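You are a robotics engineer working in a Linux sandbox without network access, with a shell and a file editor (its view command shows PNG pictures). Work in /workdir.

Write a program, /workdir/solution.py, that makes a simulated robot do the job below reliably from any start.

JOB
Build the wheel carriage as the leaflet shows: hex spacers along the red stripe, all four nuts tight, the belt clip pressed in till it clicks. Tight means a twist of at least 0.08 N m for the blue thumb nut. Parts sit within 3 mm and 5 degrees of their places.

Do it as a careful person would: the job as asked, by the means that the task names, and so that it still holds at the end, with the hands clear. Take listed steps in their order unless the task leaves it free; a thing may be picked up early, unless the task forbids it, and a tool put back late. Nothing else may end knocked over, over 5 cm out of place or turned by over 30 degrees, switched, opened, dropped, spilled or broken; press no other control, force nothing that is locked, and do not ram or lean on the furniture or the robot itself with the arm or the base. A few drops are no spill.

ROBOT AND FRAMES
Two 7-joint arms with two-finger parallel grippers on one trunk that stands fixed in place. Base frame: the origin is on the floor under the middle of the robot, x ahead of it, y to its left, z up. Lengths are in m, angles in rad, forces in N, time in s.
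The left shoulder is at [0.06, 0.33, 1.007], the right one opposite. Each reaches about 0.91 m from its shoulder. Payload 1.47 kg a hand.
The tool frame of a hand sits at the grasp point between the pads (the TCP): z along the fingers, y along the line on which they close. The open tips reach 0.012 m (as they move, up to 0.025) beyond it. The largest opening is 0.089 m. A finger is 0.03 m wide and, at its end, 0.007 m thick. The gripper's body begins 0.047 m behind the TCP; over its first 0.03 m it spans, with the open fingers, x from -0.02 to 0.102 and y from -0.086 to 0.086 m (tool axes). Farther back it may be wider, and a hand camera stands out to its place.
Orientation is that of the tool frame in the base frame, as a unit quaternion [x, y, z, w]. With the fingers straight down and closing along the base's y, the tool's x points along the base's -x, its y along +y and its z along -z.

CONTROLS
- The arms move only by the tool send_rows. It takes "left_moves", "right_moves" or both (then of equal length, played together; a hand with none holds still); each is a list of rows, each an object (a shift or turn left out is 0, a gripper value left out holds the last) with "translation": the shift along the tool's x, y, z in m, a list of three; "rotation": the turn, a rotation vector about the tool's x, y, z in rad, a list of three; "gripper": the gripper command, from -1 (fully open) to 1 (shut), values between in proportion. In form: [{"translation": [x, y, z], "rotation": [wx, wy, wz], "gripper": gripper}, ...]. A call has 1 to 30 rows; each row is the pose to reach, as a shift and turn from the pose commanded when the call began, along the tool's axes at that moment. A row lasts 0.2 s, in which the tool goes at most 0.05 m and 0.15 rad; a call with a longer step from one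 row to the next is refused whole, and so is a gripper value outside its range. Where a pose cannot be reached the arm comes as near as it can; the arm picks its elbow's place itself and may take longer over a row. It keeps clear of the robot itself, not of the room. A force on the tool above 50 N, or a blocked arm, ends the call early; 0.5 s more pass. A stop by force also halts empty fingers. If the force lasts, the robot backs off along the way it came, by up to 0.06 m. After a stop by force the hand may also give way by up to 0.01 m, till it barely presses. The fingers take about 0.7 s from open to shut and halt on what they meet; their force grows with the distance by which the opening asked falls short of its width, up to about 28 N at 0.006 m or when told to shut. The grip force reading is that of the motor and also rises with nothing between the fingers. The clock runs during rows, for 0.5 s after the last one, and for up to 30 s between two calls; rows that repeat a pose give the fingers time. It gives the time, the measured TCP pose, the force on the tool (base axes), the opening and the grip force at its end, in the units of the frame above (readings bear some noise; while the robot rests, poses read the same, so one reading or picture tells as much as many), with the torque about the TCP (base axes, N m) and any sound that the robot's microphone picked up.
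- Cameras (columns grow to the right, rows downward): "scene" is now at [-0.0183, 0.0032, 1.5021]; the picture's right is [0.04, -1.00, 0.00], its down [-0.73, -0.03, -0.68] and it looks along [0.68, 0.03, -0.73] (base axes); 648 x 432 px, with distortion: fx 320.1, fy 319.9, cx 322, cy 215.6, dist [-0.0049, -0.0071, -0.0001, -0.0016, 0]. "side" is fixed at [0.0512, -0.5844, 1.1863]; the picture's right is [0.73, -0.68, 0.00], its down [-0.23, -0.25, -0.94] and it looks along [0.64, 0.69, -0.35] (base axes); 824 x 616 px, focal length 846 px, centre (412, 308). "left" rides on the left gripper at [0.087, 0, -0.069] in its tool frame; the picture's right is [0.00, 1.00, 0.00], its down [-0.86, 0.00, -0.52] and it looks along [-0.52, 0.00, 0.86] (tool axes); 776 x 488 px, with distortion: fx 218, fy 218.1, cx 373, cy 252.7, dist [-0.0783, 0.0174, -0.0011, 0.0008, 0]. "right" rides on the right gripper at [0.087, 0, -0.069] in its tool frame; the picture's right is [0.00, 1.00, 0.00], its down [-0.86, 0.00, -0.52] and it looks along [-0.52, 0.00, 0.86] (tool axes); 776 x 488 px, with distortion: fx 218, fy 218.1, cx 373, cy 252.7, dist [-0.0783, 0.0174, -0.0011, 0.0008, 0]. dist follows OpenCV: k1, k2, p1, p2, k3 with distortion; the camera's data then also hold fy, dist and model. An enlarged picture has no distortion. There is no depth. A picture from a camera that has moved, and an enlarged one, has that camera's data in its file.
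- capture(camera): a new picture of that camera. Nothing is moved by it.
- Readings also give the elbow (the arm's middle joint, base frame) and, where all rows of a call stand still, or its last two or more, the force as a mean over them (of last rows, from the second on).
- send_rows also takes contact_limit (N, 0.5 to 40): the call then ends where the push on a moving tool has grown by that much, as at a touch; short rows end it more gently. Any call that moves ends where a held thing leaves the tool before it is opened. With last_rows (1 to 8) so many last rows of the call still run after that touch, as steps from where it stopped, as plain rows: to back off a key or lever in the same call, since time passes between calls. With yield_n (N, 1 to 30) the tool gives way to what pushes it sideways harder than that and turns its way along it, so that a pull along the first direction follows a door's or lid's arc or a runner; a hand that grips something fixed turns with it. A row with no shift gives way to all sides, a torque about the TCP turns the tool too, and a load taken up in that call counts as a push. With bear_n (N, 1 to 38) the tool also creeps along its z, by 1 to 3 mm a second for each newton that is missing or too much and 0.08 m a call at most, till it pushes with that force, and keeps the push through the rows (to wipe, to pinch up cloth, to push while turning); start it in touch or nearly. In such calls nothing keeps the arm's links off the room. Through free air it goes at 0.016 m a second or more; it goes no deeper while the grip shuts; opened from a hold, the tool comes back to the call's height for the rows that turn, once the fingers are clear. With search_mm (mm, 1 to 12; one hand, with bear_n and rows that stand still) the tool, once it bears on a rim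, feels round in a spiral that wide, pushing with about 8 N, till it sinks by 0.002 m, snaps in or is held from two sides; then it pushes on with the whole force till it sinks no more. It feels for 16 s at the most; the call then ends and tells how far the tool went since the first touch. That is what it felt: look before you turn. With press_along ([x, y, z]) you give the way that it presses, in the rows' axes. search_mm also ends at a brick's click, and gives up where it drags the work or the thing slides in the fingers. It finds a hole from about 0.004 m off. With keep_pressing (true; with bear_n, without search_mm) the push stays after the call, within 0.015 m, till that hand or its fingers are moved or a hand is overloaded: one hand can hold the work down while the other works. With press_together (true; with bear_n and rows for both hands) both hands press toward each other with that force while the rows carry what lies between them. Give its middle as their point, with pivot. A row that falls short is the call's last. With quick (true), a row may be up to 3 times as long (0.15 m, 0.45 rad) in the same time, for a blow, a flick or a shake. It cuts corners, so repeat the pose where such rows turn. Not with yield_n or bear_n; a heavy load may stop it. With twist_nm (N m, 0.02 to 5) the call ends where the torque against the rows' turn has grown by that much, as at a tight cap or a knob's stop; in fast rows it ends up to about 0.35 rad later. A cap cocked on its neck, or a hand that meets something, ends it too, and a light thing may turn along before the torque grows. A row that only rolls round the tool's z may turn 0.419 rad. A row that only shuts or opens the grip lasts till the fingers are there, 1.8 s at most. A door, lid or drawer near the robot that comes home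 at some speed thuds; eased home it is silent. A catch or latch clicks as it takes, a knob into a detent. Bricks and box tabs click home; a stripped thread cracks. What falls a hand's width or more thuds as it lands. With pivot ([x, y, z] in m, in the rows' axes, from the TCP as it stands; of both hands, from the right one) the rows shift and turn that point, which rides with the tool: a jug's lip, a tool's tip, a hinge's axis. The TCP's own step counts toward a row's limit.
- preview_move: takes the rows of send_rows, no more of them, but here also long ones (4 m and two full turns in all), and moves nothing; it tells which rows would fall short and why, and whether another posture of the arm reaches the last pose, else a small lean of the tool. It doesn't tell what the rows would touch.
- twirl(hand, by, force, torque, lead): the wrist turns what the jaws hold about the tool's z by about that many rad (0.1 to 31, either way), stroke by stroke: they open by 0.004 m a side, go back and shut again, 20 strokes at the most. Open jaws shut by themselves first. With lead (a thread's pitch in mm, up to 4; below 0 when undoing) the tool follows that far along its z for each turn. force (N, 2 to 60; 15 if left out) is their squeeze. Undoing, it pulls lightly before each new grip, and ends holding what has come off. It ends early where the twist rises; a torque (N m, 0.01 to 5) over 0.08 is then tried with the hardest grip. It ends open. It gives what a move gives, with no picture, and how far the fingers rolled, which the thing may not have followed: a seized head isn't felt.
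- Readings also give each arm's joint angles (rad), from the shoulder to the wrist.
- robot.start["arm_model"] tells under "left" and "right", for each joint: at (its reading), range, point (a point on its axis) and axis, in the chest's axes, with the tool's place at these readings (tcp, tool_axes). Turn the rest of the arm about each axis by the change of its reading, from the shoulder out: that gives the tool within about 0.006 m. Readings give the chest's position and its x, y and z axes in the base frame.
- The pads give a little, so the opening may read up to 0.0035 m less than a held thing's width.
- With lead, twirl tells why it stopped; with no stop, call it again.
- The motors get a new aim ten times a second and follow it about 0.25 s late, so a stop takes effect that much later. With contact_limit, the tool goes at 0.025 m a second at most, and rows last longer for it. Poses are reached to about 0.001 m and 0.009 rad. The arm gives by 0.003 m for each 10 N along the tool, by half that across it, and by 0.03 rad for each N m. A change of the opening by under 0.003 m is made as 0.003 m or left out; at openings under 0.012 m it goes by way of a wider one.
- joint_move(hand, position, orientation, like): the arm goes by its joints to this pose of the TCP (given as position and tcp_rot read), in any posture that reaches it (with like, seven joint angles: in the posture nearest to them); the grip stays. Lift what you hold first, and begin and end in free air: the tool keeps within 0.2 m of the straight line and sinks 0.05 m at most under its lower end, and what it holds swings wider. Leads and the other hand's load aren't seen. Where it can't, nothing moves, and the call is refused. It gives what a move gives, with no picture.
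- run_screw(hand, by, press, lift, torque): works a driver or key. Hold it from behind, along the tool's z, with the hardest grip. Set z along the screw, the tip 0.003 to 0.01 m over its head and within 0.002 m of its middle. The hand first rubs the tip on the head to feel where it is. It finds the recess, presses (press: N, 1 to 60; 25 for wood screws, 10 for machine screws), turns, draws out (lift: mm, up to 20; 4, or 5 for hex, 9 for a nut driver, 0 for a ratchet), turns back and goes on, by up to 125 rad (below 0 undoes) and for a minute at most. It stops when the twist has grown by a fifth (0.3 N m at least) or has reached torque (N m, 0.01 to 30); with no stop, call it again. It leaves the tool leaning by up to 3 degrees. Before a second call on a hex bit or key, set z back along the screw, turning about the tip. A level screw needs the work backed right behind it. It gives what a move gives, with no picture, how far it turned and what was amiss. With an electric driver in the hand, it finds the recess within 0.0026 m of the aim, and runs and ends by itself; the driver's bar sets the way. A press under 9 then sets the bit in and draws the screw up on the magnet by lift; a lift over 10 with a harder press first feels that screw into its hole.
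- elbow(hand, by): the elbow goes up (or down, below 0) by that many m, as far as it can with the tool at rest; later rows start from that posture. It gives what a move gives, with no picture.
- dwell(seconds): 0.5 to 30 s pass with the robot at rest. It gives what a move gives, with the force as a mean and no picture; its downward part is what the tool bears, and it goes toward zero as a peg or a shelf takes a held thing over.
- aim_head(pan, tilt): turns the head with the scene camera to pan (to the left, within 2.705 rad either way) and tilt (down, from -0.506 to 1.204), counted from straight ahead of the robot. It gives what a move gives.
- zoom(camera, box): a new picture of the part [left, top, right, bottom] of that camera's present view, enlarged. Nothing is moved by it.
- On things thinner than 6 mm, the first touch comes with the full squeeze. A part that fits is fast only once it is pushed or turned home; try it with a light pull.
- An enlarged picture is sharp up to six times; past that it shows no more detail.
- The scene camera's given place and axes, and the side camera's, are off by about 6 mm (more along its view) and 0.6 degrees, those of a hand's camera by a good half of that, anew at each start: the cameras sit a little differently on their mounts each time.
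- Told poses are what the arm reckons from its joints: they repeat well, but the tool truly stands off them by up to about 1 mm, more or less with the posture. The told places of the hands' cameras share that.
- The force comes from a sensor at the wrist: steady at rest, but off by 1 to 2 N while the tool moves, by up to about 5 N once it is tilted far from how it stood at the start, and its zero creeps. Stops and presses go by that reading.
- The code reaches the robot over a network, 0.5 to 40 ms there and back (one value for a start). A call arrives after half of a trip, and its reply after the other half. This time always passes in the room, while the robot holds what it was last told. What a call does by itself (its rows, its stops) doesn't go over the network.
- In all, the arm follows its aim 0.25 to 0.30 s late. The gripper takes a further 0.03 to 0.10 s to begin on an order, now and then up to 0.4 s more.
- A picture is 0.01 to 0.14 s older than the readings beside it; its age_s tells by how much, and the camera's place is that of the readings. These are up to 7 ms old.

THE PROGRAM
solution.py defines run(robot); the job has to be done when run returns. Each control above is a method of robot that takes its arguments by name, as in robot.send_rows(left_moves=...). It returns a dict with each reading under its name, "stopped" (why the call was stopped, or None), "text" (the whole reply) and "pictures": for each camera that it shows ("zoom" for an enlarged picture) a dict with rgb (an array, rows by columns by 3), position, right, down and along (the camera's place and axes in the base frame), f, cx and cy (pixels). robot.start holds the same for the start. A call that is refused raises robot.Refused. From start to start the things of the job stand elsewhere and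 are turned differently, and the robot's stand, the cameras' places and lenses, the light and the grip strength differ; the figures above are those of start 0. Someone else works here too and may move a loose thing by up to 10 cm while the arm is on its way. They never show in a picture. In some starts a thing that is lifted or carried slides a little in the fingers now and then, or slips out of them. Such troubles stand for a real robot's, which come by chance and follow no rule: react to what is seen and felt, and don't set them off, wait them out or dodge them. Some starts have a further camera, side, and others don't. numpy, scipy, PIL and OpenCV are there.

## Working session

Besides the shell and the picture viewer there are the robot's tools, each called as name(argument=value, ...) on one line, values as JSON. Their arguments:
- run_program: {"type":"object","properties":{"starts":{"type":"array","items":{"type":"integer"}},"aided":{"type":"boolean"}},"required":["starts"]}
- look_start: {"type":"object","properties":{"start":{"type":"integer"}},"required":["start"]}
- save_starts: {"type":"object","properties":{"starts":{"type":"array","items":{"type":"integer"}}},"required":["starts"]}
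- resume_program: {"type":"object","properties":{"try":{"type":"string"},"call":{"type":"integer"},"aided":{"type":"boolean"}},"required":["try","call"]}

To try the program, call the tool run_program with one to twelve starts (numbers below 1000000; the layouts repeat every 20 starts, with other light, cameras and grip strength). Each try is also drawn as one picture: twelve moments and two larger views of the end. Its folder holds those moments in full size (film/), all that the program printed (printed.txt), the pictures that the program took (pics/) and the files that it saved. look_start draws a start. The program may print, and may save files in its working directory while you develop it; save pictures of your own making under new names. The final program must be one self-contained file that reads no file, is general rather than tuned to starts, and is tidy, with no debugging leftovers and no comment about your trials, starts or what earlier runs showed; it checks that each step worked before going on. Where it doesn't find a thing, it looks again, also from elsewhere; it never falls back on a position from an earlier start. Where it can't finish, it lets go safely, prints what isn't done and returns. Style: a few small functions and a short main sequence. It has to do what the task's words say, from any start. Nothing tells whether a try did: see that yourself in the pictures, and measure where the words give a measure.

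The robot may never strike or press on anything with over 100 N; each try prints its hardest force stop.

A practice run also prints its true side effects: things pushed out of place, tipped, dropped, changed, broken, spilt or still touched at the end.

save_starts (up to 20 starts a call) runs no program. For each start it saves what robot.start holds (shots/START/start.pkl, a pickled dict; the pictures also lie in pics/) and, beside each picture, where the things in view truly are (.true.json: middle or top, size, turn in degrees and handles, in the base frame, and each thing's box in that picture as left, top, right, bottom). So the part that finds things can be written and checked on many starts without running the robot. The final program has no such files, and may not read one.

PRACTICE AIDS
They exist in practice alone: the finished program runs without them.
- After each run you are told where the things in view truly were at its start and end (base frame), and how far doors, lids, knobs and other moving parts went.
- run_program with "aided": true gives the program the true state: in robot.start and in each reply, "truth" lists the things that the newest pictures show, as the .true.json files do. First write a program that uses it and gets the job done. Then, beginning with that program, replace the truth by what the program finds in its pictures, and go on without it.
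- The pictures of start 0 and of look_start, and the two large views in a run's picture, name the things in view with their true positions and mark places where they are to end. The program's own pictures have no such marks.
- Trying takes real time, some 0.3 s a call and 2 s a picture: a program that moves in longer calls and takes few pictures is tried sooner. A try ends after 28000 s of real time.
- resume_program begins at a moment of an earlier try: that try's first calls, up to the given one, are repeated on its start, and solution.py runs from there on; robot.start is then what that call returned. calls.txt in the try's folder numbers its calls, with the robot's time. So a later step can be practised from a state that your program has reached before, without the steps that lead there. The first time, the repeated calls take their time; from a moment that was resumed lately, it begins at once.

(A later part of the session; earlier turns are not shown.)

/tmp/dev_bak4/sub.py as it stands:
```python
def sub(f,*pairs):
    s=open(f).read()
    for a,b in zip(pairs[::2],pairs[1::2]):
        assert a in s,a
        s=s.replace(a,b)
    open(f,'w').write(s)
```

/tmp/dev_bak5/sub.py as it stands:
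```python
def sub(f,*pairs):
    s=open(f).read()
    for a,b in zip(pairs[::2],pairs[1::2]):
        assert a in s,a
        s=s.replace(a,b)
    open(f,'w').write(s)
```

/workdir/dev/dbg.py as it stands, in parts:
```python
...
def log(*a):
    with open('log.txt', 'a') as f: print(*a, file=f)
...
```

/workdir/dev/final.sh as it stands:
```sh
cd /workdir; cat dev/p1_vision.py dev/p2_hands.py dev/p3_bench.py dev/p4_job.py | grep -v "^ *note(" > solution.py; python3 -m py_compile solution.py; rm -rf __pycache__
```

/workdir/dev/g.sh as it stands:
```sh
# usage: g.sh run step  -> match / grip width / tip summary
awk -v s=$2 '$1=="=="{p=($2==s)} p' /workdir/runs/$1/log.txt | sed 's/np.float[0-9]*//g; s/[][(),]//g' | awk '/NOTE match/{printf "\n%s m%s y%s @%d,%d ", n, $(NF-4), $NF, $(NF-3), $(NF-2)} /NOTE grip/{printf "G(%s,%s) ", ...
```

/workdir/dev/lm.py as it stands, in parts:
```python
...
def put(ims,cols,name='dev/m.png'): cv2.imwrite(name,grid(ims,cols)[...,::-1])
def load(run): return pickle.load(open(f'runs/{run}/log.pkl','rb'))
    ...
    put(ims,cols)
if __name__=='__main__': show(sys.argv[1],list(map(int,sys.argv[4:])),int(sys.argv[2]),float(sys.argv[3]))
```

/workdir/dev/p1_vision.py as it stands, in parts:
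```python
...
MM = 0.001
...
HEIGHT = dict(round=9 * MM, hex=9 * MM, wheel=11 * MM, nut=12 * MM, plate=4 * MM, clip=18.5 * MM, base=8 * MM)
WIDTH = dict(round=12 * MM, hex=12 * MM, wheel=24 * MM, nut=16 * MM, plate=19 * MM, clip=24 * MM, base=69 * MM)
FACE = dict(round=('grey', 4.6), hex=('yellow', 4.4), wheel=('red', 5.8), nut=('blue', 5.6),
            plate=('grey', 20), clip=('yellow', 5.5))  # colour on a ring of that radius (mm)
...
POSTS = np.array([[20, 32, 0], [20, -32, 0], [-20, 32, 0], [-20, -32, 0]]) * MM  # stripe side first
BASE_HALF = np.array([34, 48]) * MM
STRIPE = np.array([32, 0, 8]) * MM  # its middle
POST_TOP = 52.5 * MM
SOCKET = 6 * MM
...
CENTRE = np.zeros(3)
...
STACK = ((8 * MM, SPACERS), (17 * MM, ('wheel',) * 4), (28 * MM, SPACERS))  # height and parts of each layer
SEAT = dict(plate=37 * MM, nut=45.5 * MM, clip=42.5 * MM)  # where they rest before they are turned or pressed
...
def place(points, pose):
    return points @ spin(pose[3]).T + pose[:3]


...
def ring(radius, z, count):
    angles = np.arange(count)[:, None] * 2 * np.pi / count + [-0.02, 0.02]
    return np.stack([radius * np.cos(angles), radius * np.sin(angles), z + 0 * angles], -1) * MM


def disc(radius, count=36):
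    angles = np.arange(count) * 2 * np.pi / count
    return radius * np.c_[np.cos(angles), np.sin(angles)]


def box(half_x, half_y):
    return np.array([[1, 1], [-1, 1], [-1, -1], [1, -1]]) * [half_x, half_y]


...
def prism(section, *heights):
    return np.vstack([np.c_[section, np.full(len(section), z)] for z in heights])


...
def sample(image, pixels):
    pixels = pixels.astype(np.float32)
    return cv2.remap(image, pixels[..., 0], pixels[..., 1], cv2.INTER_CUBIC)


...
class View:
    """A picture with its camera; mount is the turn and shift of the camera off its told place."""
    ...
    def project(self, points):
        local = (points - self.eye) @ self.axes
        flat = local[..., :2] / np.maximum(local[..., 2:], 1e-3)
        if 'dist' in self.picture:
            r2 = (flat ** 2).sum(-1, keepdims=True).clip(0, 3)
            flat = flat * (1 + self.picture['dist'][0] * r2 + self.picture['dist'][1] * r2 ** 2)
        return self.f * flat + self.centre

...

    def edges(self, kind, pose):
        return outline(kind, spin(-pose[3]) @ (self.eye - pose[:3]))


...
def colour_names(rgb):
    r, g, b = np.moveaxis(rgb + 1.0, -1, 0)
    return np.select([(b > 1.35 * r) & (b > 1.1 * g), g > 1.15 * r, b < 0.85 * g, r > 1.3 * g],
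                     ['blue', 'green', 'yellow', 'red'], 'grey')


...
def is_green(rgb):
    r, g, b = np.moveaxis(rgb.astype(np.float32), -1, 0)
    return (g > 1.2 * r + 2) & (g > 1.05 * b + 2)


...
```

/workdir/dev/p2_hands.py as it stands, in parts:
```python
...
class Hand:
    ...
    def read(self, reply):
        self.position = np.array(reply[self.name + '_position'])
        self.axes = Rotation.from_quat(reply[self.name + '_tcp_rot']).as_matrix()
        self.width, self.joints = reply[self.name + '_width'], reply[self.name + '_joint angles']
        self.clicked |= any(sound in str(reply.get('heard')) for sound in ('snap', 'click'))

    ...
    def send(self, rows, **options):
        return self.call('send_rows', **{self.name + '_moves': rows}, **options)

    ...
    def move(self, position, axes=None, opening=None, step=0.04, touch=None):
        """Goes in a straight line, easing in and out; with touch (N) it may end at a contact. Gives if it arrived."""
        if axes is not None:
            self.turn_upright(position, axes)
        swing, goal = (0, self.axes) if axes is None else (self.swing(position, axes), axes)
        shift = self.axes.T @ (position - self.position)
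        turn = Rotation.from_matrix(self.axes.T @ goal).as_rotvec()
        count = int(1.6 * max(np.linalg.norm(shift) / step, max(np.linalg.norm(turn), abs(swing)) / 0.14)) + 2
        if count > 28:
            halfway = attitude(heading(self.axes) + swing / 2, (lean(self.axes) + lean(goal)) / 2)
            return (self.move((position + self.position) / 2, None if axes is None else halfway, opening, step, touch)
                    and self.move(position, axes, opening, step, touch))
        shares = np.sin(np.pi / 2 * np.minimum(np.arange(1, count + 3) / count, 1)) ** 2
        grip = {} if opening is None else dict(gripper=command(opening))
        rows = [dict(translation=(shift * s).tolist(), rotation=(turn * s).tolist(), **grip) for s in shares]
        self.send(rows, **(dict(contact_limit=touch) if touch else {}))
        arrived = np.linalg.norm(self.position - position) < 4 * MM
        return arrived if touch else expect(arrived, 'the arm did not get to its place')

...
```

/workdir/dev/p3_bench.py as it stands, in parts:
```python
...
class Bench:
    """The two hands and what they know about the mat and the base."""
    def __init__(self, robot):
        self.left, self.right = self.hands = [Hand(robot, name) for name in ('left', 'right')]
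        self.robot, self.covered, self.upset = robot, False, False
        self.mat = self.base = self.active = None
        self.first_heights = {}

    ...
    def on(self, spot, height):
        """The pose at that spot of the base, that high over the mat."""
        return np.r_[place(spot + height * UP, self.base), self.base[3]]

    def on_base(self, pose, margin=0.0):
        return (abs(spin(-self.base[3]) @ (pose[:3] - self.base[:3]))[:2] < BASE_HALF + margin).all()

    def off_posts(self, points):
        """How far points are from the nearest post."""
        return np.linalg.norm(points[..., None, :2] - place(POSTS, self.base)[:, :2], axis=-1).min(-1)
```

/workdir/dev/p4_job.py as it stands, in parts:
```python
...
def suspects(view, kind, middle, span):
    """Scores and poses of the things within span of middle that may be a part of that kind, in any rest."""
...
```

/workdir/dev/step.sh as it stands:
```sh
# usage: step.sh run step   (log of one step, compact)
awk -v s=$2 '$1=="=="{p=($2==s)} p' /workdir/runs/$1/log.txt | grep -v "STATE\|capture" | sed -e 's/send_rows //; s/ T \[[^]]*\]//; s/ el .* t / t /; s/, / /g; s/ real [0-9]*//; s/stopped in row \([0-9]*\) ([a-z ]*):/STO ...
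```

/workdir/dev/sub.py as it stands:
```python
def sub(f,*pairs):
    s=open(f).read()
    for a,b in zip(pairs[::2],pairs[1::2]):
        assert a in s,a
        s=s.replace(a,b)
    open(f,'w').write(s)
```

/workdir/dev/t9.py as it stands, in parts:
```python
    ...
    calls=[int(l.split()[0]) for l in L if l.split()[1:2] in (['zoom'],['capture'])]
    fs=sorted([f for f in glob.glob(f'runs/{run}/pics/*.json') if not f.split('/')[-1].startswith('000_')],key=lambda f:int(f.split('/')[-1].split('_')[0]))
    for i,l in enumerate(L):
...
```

```bash
cd /workdir; cat > dev/t15.py <<'E'
import sys,glob,json,re,pickle; sys.path.insert(0,'dev')
exec(open('dev/p1_vision.py').read())
rows=[]
for d in sorted(glob.glob('runs/024_*')+glob.glob('runs/028_*')):
    run=d.split('/')[1]
    L=open(d+'/log.txt').read().split('\n')
    calls=[int(l.split()[0]) for l in L if l.split()[1:2] in (['zoom'],['capture']) and 'REFUSED' not in l]
    fs=sorted([f for f in glob.glob(d+'/pics/*.json') if not f.split('/')[-1].startswith('000_')],key=lambda f:int(f.split('/')[-1].split('_')[0]))
    fs=dict(zip(calls,fs[len(fs)-len(calls):]))
    S=None; cur=None; w=99; step=0; bad=False
    for i,l in enumerate(L):
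        t=l.split()
        if l.startswith('=='): step=int(t[1]); bad=False
        if 'SETBACK' in l: bad=True
        if l.startswith('STATE'): S=eval(l[6:])
        if t[1:2]==['zoom']: cur=(int(t[0]),t[2]); first=True
        if t[1:2]==['send_rows']: w=float(t[t.index('w')+1]); gf=float(t[t.index('w')+2])
        if t[:1]==['fit'] and S and t[1] in FACE and first and not bad and not L[i+1].strip().startswith('fit'):
            p=np.array(eval(l[l.index('['):l.index(']')+1]))/[1e3,1e3,1e3,57.296]
            f=fs[cur[0]]
            P={k:(np.array(v) if isinstance(v,list) else v) for k,v in json.load(open(f)).items()}
            P['rgb']=np.ascontiguousarray(cv2.imread(f.replace('.json','.png'))[...,::-1])
            v=View(P,np.array(S[2][cur[1]=='right'][0]))
            c=np.median(sample(v.rgb,v.project(place(ring(FACE[t[1]][1],HEIGHT[t[1]]/MM,24),p))).reshape(-1,3),0)
            rows.append((run,cur[0],t[1],'held' if gf>15 else 'seat' if 'seated' in L[i+1] else 'nut' if 'NOTE nut' in L[i+1] else 'free',float(t[-1]),c))
        if t[:1]==['fit']: first=False
pickle.dump(rows,open('/tmp/col.pkl','wb'))
for k in ('round','hex','wheel','nut','clip'):
    for s in ('free','held','seat'):
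        R=[r for r in rows if r[2]==k and r[3]==s]
        if not R: continue
        C=np.array([r[5] for r in R])+1; sh=np.array([r[4] for r in R])
        names=colour_names(C-1)
        print(k,s,len(R),'share',np.percentile(sh,[0,5,50]).round(2),'b/g',np.percentile(C[:,2]/C[:,1],[0,5,50,95,100]).round(2),'r/g',np.percentile(C[:,0]/C[:,1],[0,50,100]).round(2),'wrong',[(r[0][-2:],r[1],r[4],r[5].astype(int).tolist()) for r,n in zip(R,names) if n!=FACE[k][0]][:6])
E
python3 dev/t15.py
```

```text
round free 97 share [0.18 0.27 0.88] b/g [0.87 0.9  0.98 1.05 1.06] r/g [0.93 1.01 1.95] wrong [('20', 271, 0.18, [115, 72, 65]), ('22', 251, 0.28, [100, 51, 46]), ('22', 271, 0.25, [96, 51, 47]), ('25', 261, 0.25, [97, 59, 57]), ('25', 281, 0.31, [94, 49, 47])]
round held 87 share [0.43 0.47 0.61] b/g [0.84 0.89 0.93 0.99 1.01] r/g [0.97 1.05 1.1 ] wrong [('21', 121, 0.57, [60, 56, 47])]
round seat 42 share [0.57 0.62 0.75] b/g [0.91 0.93 0.98 1.06 1.06] r/g [0.95 1.01 1.05] wrong []
hex free 130 share [0.45 0.5  1.  ] b/g [0.42 0.46 0.51 1.02 1.05] r/g [0.95 1.27 1.42] wrong [('17', 75, 0.63, [151, 147, 144]), ('17', 234, 0.62, [171, 168, 166]), ('17', 255, 0.6, [166, 163, 160]), ('17', 256, 0.55, [199, 196, 194]), ('18', 240, 0.55, [191, 198, 208]), ('18', 260, 0.55, [195, 202, 211])]
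hex held 91 share [0.55 0.6  0.74] b/g [0.54 0.56 0.61 0.66 0.68] r/g [1.19 1.31 1.38] wrong []
hex seat 42 share [0.14 0.37 0.68] b/g [0.47 0.48 0.51 0.58 0.84] r/g [0.81 1.29 1.38] wrong [('17', 275, 0.23, [71, 88, 74])]
wheel free 92 share [1. 1. 1.] b/g [0.88 0.9  0.94 0.98 1.  ] r/g [2.14 2.33 2.48] wrong []
wheel held 90 share [0.29 0.75 1.  ] b/g [0.91 0.94 0.97 1.02 1.05] r/g [1.43 1.66 1.9 ] wrong []
wheel seat 42 share [0.19 0.85 0.85] b/g [0.88 0.89 0.95 1.   1.  ] r/g [1.59 2.14 2.28] wrong []
nut free 84 share [0.   0.66 0.76] b/g [1.51 1.66 1.79 1.98 2.04] r/g [0.54 0.64 0.69] wrong []
nut held 80 share [0.35 0.51 0.68] b/g [1.26 1.31 1.41 1.63 1.73] r/g [0.67 0.81 0.88] wrong []
nut seat 40 share [0.27 0.68 0.73] b/g [1.44 1.61 1.68 1.82 1.83] r/g [0.62 0.71 0.76] wrong []
clip free 21 share [0.34 0.88 0.93] b/g [0.57 0.57 0.59 0.61 0.85] r/g [1.07 1.77 1.85] wrong []
clip held 20 share [0.33 0.4  0.52] b/g [0.7  0.7  0.75 0.78 0.8 ] r/g [1.62 1.71 1.82] wrong []
clip seat 9 share [0.38 0.48 0.78] b/g [0.64 0.66 0.71 0.76 0.77] r/g [1.67 1.75 1.87] wrong []
```

```bash
cd /workdir; c() { grep -v "STATE\|zoom\|capture" | sed -e 's/send_rows //; s/ T \[[^]]*\]//; s/ el .* t / t /; s/, / /g; s/ real [0-9]*//; s/np.float[0-9]*//g; s/stopped in row \([0-9]*\) ([a-z ]*):/STOP\1/; s/contact_limit/cl/' | awk '/ fit /{if($NF>b){b=$NF;l=$0};n=1;next} {if(n){print l;n=0;b=0} print}' | cut -c1-140; }; echo "-- 28 plate"; awk '$1=="=="{p=($2==14)} p' runs/028_start28/log.txt | c | head -32; echo "-- 25 tighten"; grep -B9 "SETBACK.*not on its post" runs/028_start25/log.txt | c;  echo "-- 27 not tight"; grep -B22 "SETBACK.*not tight" runs/028_start27/log.txt | c
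```

```text
-- 28 plate
== 14 put_plate_on 
300 left 13  p [647.8 166.3 974.2] e [-0.1 -14.6 0.1] F [-0.4 -0.5 -0.2] w 88.9 0.0 t 521.7  
302 left 11  p [799.2 166.0 848.5] e [-2.5 -10.6 0.1] F [-0.4 -0.1 -0.1] w 28.7 0.1 t 529.4  
    fit plate [800.25 177.89 764.18 -2.36] share 0.38
  NOTE grip plate askew ((-0.04) (0.18) (7.2))
305 left 4  p [802.4 177.9 847.7] e [-2.5 -10.6 0.1] F [0.0 -0.1 -0.4] w 28.7 0.0 t 532.0  
306 left 17 {'cl': 3} p [802.8 177.7 796.4] e [-1.9 -10.0 -0.4] F [-0.4 0.0 0.1] w 28.7 0.1 t 536.0  
307 left 1  p [802.8 177.7 796.4] e [-2.0 -10.0 -0.4] F [-0.5 -0.1 0.1] w 0.0 22.7 t 537.2  
  NOTE SETBACK fitting the top plate the grip missed the plate askew
310 left 1  p [802.8 177.7 796.3] e [-2.0 -10.0 -0.4] F [-0.5 -0.2 0.1] w 8.0 0.1 t 538.3  
311 left 9  p [803.1 177.3 848.4] e [-2.0 -10.0 -0.4] F [-0.9 -0.2 0.1] w 8.0 0.1 t 540.6  
312 right 1  p [567.4 -243.3 974.3] e [-5.6 -0.1 0.0] F [0.3 -0.1 0.4] w 88.6 0.1 t 541.4  
313 left 14  p [617.3 5.5 846.8] e [-14.0 -0.1 0.2] F [-0.7 -0.1 -0.2] w 88.9 0.1 t 544.8  
    fit posts [617.89 4.68 747.73 -14.2] share 0.81
  NOTE seated plate None
316 left 12  p [647.8 165.6 974.9] e [-0.4 -14.7 0.2] F [0.0 -0.1 0.1] w 88.9 0.1 t 549.0  
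318 left 11  p [788.6 182.0 847.9] e [-1.1 -8.3 -0.0] F [-0.3 0.1 -0.2] w 28.7 0.0 t 556.4  
    fit plate [804.13 181.03 756.8 -2.31] share 1.00
  NOTE grip plate ((-0.04) (0.2) -10.5)
321 left 4  p [788.1 181.8 847.7] e [-2.4 -11.4 0.0] F [-0.5 0.4 0.0] w 28.7 0.1 t 558.9  
322 left 19 {'cl': 3} p [789.4 181.5 788.7] e [-2.4 -11.2 0.0] F [-0.5 -0.5 -0.1] w 28.7 0.1 t 563.3  
323 left 1  p [789.5 181.6 788.9] e [-2.4 -11.2 0.0] F [-0.3 -0.1 0.4] w 18.5 27.4 t 564.3  
324 left 10  p [789.1 181.6 848.1] e [-2.4 -11.2 0.0] F [-0.3 -0.6 -0.6] w 18.5 27.4 t 566.9  
325 left 16  p [668.8 176.3 854.6] e [-2.4 -11.2 0.0] F [0.0 0.0 -0.5] w 18.5 27.4 t 570.6  
326 left 24 {'cl': 3} p [669.3 176.1 779.8] e [-2.4 -11.2 0.0] F [-0.5 -0.4 0.4] w 18.5 28.0 t 575.7 STOP22 the force on the tool changed by
327 left 1  p [669.2 176.1 779.7] e [-2.4 -11.2 0.0] F [-0.4 -0.4 0.1] w 25.2 0.0 t 576.7  
328 left 11  p [669.4 176.5 848.8] e [-2.4 -11.2 0.0] F [-0.6 -0.1 -0.8] w 25.2 0.1 t 579.5  
329 left 6  p [683.0 176.2 847.6] e [-2.3 -0.1 -0.1] F [-0.3 -0.2 0.5] w 29.0 0.1 t 581.3  
    fit plate [683.79 175.4 747.81 -1.97] share 1.00
  NOTE grip plate ((-0.03) (-0.0) (-0.0))
332 left 4  p [683.9 176.1 847.6] e [-2.3 -0.1 -0.1] F [-0.2 -0.3 0.4] w 29.0 0.2 t 583.7  
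333 left 22 {'cl': 3} p [683.5 175.3 777.9] e [-1.8 -0.1 -0.1] F [-0.2 -0.2 0.0] w 29.0 0.0 t 588.7  
-- 25 tighten
    fit nut [652.66 18.43 790.83 -10.83] share 0.22
435 left 1  p [652.2 22.7 846.1] e [-100.9 0.3 -0.4] F [-0.3 0.0 0.2] w 28.5 0.1 t 741.1  
436 left 4  p [651.9 22.8 848.1] e [-100.9 0.2 -0.4] F [-0.1 -0.1 0.0] w 28.5 0.1 t 742.4  
437 left 14  p [574.2 237.1 962.4] e [-89.8 -0.1 0.1] F [-0.3 -0.1 -0.1] w 88.9 0.1 t 745.8  
438 right 1  p [615.7 -61.1 792.1] e [79.2 -37.5 -0.3] F [0.3 -0.5 0.0] w 80.3 0.0 t 746.7  
439 right 6  p [608.5 -97.4 840.3] e [79.2 -37.5 -0.3] F [0.5 -0.5 0.0] w 80.3 0.0 t 748.4  
440 right 4  p [608.5 -97.6 847.2] e [79.2 -37.5 -0.3] F [0.4 -0.4 0.0] w 80.3 0.0 t 749.8  
441 right 12  p [576.1 -261.8 962.8] e [90.0 0.2 0.2] F [0.6 -0.2 0.0] w 88.9 0.1 t 752.7  
  NOTE SETBACK tightening the left nuts a nut is not on its post
-- 27 not tight
555 right 11  p [643.3 -21.2 820.4] e [-141.4 -0.0 0.4] F [0.3 -1.0 -0.7] w 21.7 0.2 t 1032.2  
556 right 11 {'twist_nm': 0.13} p [642.8 -21.2 819.7] e [9.4 0.2 -0.1] F [-2.1 -1.3 1.9] w 14.8 28.2 t 1035.2  
557 right 11  p [643.4 -21.0 820.1] e [-140.8 -0.3 0.0] F [-0.1 -0.8 -1.0] w 22.0 0.1 t 1038.3  
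558 right 11 {'twist_nm': 0.13} p [642.6 -21.2 819.8] e [9.6 0.2 -0.2] F [-4.0 -1.5 3.7] w 16.0 27.7 t 1041.5  
559 right 11  p [642.8 -21.0 820.3] e [-141.0 -0.1 0.3] F [-0.1 -0.4 -0.8] w 22.0 0.1 t 1045.0  
560 right 11 {'twist_nm': 0.13} p [642.9 -21.3 819.8] e [9.9 -0.1 -0.1] F [-1.8 -1.4 2.7] w 15.6 28.2 t 1048.9  
561 right 11  p [642.6 -21.5 819.9] e [-141.1 -0.1 0.2] F [-0.1 -0.5 -0.8] w 21.7 0.1 t 1052.0  
562 right 11 {'twist_nm': 0.13} p [642.9 -21.2 819.8] e [9.8 0.2 -0.2] F [-1.8 -1.4 1.9] w 15.2 27.8 t 1055.0  
563 right 11  p [643.4 -21.3 820.5] e [-141.1 -0.1 -0.0] F [0.1 -0.5 -0.8] w 22.0 0.1 t 1058.0  
564 right 11 {'twist_nm': 0.13} p [643.7 -21.6 820.0] e [157.7 -0.0 0.4] F [-0.1 0.1 0.4] w 14.8 28.0 t 1059.9 STOP7 the torque grew by the 
565 right 5  p [644.0 -21.5 820.2] e [-141.2 -0.1 -0.0] F [0.0 -0.8 -1.0] w 22.0 0.1 t 1061.7  
566 right 8 {'twist_nm': 0.13} p [643.8 -21.8 820.2] e [-175.6 0.0 -0.1] F [-0.6 -0.8 -0.5] w 14.8 27.9 t 1064.5  
567 right 1  p [643.8 -21.8 820.2] e [-175.6 0.0 -0.1] F [-0.3 -0.4 -0.7] w 22.0 0.1 t 1065.4  
568 right 6  p [643.6 -21.8 848.0] e [-175.6 0.0 -0.1] F [-0.1 -0.6 -0.6] w 22.0 0.1 t 1067.2  
569 right 6  p [643.6 -20.8 848.1] e [79.6 0.0 0.2] F [-0.1 -0.7 -0.9] w 22.0 0.0 t 1069.0  
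570 right 1  p [644.2 -21.7 848.0] e [79.6 0.0 0.2] F [0.0 -0.5 -0.8] w 29.3 0.0 t 1069.9  
571 right 14  p [572.0 -242.0 967.9] e [90.1 -0.2 -0.0] F [0.0 -0.5 -0.8] w 88.7 0.0 t 1073.3  
572 joint_move right 0 {'like': [-0.2 0.4 0.4 1.8 -0.15 1.1 (1.8832631916936338)] 'position': [0.5716050720214844 -0.2418190002441406 0.9680
573 left 1  p [637.4 68.9 794.7] e [-100.5 -37.3 0.2] F [-1.7 -0.1 0.7] w 80.4 0.0 t 1077.0  
574 left 6  p [643.6 105.1 842.1] e [-100.5 -37.3 0.2] F [-1.3 -0.2 0.3] w 80.4 0.0 t 1078.8  
575 left 4  p [643.4 105.2 847.4] e [-100.5 -37.3 0.2] F [-1.3 -0.4 0.4] w 80.4 0.0 t 1080.1  
576 left 12  p [572.4 258.1 967.7] e [-90.0 -0.2 -0.2] F [-1.3 -0.4 0.0] w 88.7 0.1 t 1083.1  
  NOTE SETBACK tightening the right nuts a nut is not tight
```

```bash
cd /workdir; for r in 21 22 23 24 25 26 27 28; do echo -n "$r: "; grep "NOTE nut" runs/028_start$r/log.txt | awk '{printf "%s ", $3}'; grep -o "'heard': [^}]*" runs/028_start$r/log.txt | sort | uniq -c | tr '\n' ';' | cut -c1-200; echo; done; grep -B3 "SETBACK.*nut is not in its place" runs/028_start2[57]/log.txt | cut -c1-150
```

```text
21: 
22: 0.0 4.7 0.0 4.3 0.0 5.1 0.0 4.0       1 'heard': 'snap';

23: 0.0 4.4 0.0 4.8 0.0 5.7 0.0 4.4       1 'heard': 'snap';

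24: 0.0 3.9 0.0 4.3 0.0 3.7 0.0 4.6       1 'heard': 'snap';

25: 0.0 4.1 0.0 4.4 0.0 5.2 0.0 4.3       1 'heard': 'snap';

26: 
27: 0.0 4.2 0.0 4.1 0.0 4.6 4.3 0.0 3.9       1 'heard': 'snap';

28: 0.0 4.2 0.0 4.5 0.0 4.6 0.0 4.8       1 'heard': 'snap';

runs/028_start25/log.txt-350 zoom right 
runs/028_start25/log.txt-    fit nut [652.18, 21.26, 792.83, 1.96] share 0.70
runs/028_start25/log.txt-  NOTE seated nut [2.54, 0.24, 0.0, 0.0]
runs/028_start25/log.txt:  NOTE SETBACK starting a nut the nut is not in its place
--
runs/028_start27/log.txt-379 zoom right 
runs/028_start27/log.txt-    fit nut [653.54, 39.97, 793.19, -4.23] share 0.77
runs/028_start27/log.txt-  NOTE seated nut [2.9, -0.01, 0.0, 0.0]
runs/028_start27/log.txt:  NOTE SETBACK starting a nut the nut is not in its place
```

```bash
cd /workdir; cp -r dev /tmp/dev_bak6; python3 - <<'E'
import sys; sys.path.insert(0,'dev')
from sub import sub
sub('dev/p1_vision.py',
"g > 1.15 * r, b < 0.85 * g, r > 1.3 * g],", "g > 1.15 * r, (b < 0.85 * g) & (b < r - 20), r > 1.3 * g],",
"""    def edges(self, kind, pose):
""",
"""    def paint_out(self, bodies, mat):
        \"\"\"Fills what these convex bodies cover, and the mat if asked, with the colours around.\"\"\"
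        mask = cv2.dilate(np.uint8(is_green(cv2.medianBlur(self.rgb, 5)) * mat), np.ones((9, 9)))
        for body in bodies:
            cv2.fillConvexPoly(mask, cv2.convexHull(np.int32(self.project(body))), 1)
        self.rgb = cv2.inpaint(self.rgb, mask, 3, cv2.INPAINT_TELEA)

    def edges(self, kind, pose):
""")
sub('dev/p3_bench.py',
"self.first_heights = {}", "self.fitted, self.first_heights = [], {}",
"""    def off_posts(self, points):
""",
"""    def bare(self, view, level):
        \"\"\"The view with all of the carriage painted out, but for its face at that level.\"\"\"
        on_top, plate = level > self.base[2] + 4 * MM, (SEAT['plate'], SEAT['plate'] + HEIGHT['plate'] + SOCKET)
        bodies = [prism(disc(5 * MM), HEIGHT['base'], POST_TOP + MM) + post for post in POSTS]
        bodies += [prism(disc(WIDTH[kind] / 2 + 2.5 * MM), seat - MM, seat + HEIGHT[kind] + MM) + spot
                   for kind, spot, seat in self.fitted if kind != 'plate']
        bodies.append(prism(box(4, 50) * MM, 0) + STRIPE if on_top else prism(box(*BASE_HALF + 3 * MM), 0, 9 * MM))
        if self.covered and not on_top:
            bodies.append(prism(box(*BASE_HALF), *plate))
        view.paint_out([place(body, self.base) for body in bodies], on_top)
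        return view

    def off_posts(self, points):
""")
E
cat > dev/t16.py <<'E'
import sys,glob,json,re,pickle,time; sys.path.insert(0,'dev')
from lm import put
for f in ('p1_vision','p2_hands','p3_bench','p4_job'): exec(open(f'dev/{f}.py').read())
note=lambda *a:None
ORDER=[(k,p,s) for s,ks in STACK for k,p in zip(ks,POSTS)]+[('plate',CENTRE,SEAT['plate'])]+[('nut',p,SEAT['nut']) for p in POSTS]
def walk(run):
    d='runs/'+run
    L=open(d+'/log.txt').read().split('\n')
    calls=[int(l.split()[0]) for l in L if l.split()[1:2] in (['zoom'],['capture']) and 'REFUSED' not in l]
    fs=sorted([f for f in glob.glob(d+'/pics/*.json') if not f.split('/')[-1].startswith('000_')],key=lambda f:int(f.split('/')[-1].split('_')[0]))
    fs=dict(zip(calls,fs[len(fs)-len(calls):]))
    S=None; w=0; base=None
    for i,l in enumerate(L):
        t=l.split()
        if l.startswith('=='): step=int(t[1])
        if l.startswith('STATE'): S=eval(l[6:]); base=np.array(S[1])
        if t[1:2]==['send_rows']: gf=float(t[t.index('w')+2]); pos=np.array(eval(l[l.index(' p [')+3:l.index(']',l.index(' p ['))+1]))
        if t[:1]==['fit'] and S and (t[1]=='posts' or (t[1]=='plate' and S[3])) and float(t[-1])>0.55:
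            p=np.array(eval(l[l.index('['):l.index(']')+1]))/[1e3,1e3,1e3,57.296]; base=np.r_[p[:2],base[2],p[3]]
        if t[1:2]==['zoom'] and S:
            def view(f=fs[int(t[0])],m=np.array(S[2][t[2]=='right'][0])):
                P={k:(np.array(v) if isinstance(v,list) else v) for k,v in json.load(open(f)).items()}
                P['rgb']=np.ascontiguousarray(cv2.imread(f.replace('.json','.png'))[...,::-1]); return View(P,m)
            b=Bench.__new__(Bench); b.base=base.copy(); b.covered=S[3]; b.fitted=ORDER[:max(step-2,0)]
            yield int(t[0]),step,gf,pos,b,view,json.load(open(fs[int(t[0])]))['f']
if __name__=='__main__':
    ims=[]
    for run in sys.argv[1:]:
        seen=set()
        for n,step,gf,pos,b,view,f in walk(run):
            if gf<5 and abs(f/218-2.5)<0.1 and step not in seen:
                seen.add(step)
                kind=ORDER[min(step-2,16)][0] if step<19 else 'clip'
                middle=b.on(CENTRE,41*MM if b.covered else 8*MM)
                t0=time.time(); v=b.bare(view(),middle[2]); t0=time.time()-t0
                out=[]
                for k in (['nut','clip'] if b.covered else ['round','hex','wheel']):
                    out+=[(k,round(float(s),2),((p-middle)[:2]*1e3).round().tolist()) for s,p in suspects(v,k,middle,0.05) if b.on_base(p,5*MM)]
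                print(run,n,step,'%.1fs'%t0,out)
                ims+=[cv2.resize(x,None,fx=.4,fy=.4,interpolation=cv2.INTER_AREA) for x in (view().rgb,v.rgb)]
    put(ims[:16],4)
E
python3 dev/t16.py 028_start21 028_start26 028_start27 024_start17 024_start18 019_start6 2>&1 | tail -20
```

```text
Traceback (most recent call last):
  File "/workdir/dev/t16.py", line 30, in <module>
    for n,step,gf,pos,b,view,f in walk(run):
                                  ~~~~^^^^^
  File "/workdir/dev/t16.py", line 15, in walk
    if l.startswith('=='): step=int(t[1])
                                ~~~^^^^^^
ValueError: invalid literal for int() with base 10: 'getting'
```

View /workdir/dev/m.png

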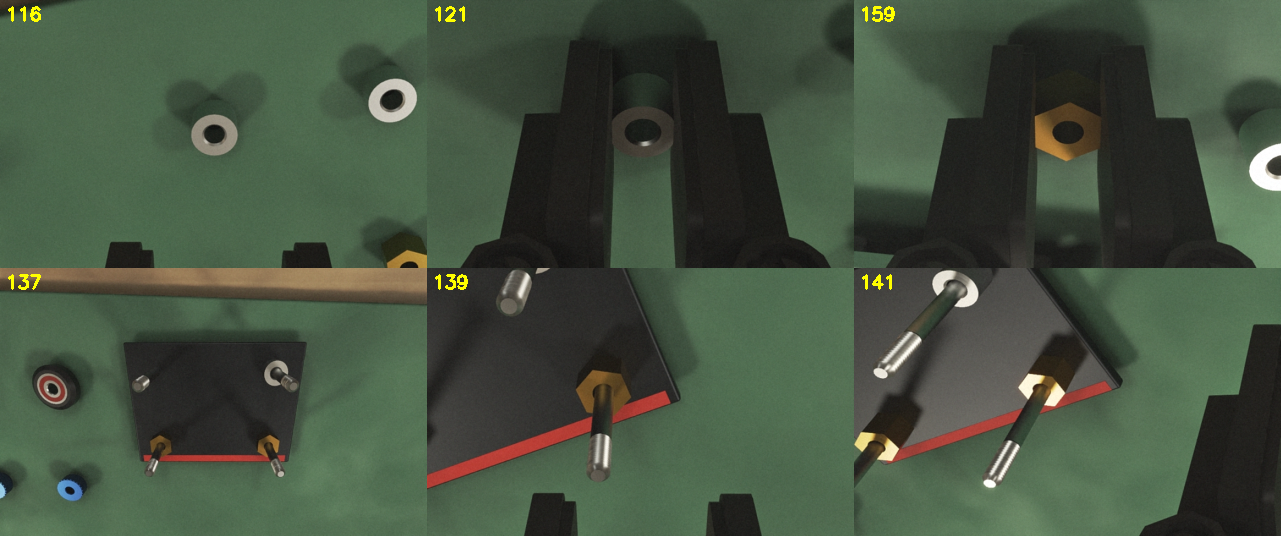

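```bash
cd /workdir; python3 dev/t16.py 028_start21 028_start26 028_start27 024_start17 024_start18 021_start16 021_start14 2>&1 | tail -20
```

```text
Traceback (most recent call last):
  File "/workdir/dev/t16.py", line 41, in <module>
    put(ims[:16],4)
    ~~~^^^^^^^^^^^^
  File "/workdir/dev/lm.py", line 9, in put
    def put(ims,cols,name='dev/m.png'): cv2.imwrite(name,grid(ims,cols)[...,::-1])
                                                         ~~~~^^^^^^^^^^
  File "/workdir/dev/lm.py", line 3, in grid
    h=max(i.shape[0] for i in ims); w=max(i.shape[1] for i in ims)
ValueError: max() iterable argument is empty
```

View /workdir/dev/m.png

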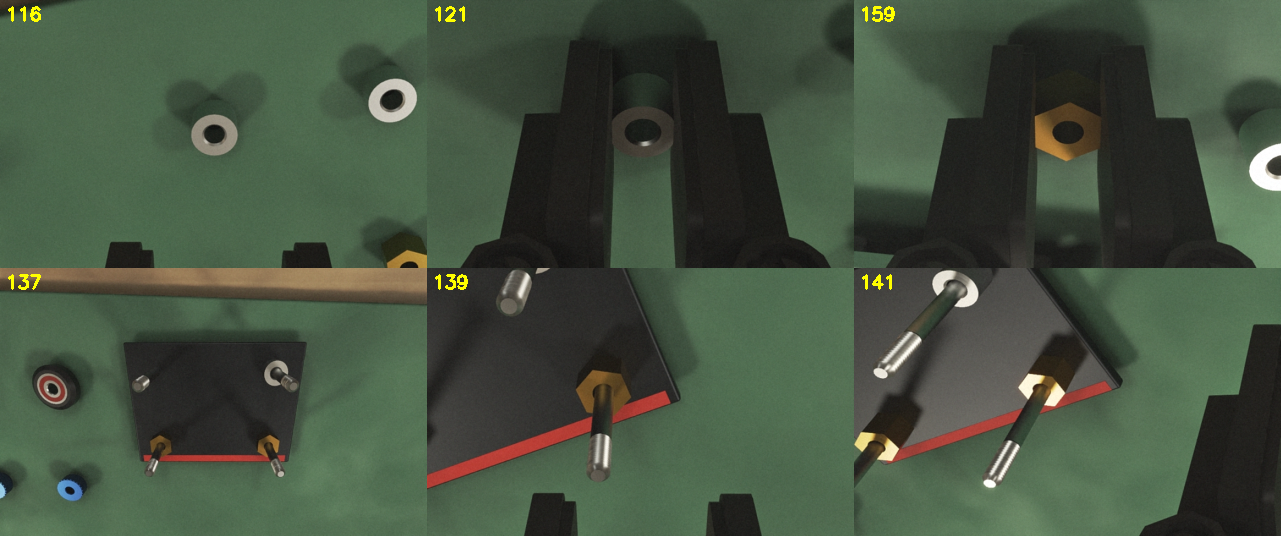

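```bash
cd /workdir; python3 - <<'E'
import sys; sys.path.insert(0,'dev')
from sub import sub
sub('dev/t16.py',"abs(f/218-2.5)<0.1","np.linalg.norm(pos[:2]/1e3-b.base[:2]-[0.045,0])<0.004 and pos[2]<860")
E
python3 dev/t16.py 028_start21 028_start26 028_start27 024_start17 024_start18 021_start16 021_start14 2>&1 | tail -20
```

```text
028_start21 137 5 0.2s []
028_start21 289 6 0.1s []
028_start21 347 7 0.1s []
028_start26 271 12 0.1s []
028_start27 212 9 0.1s []
028_start27 256 10 0.1s []
024_start17 211 9 0.1s []
024_start18 159 6 0.1s []
021_start16 340 14 0.2s [('round', 0.68, [34.0, -32.0]), ('round', 0.66, [-19.0, 42.0]), ('wheel', 0.67, [-25.0, 44.0])]
021_start14 369 15 0.1s []
021_start14 464 16 0.1s [('nut', 0.71, [20.0, -34.0]), ('nut', 0.51, [14.0, -39.0])]
```

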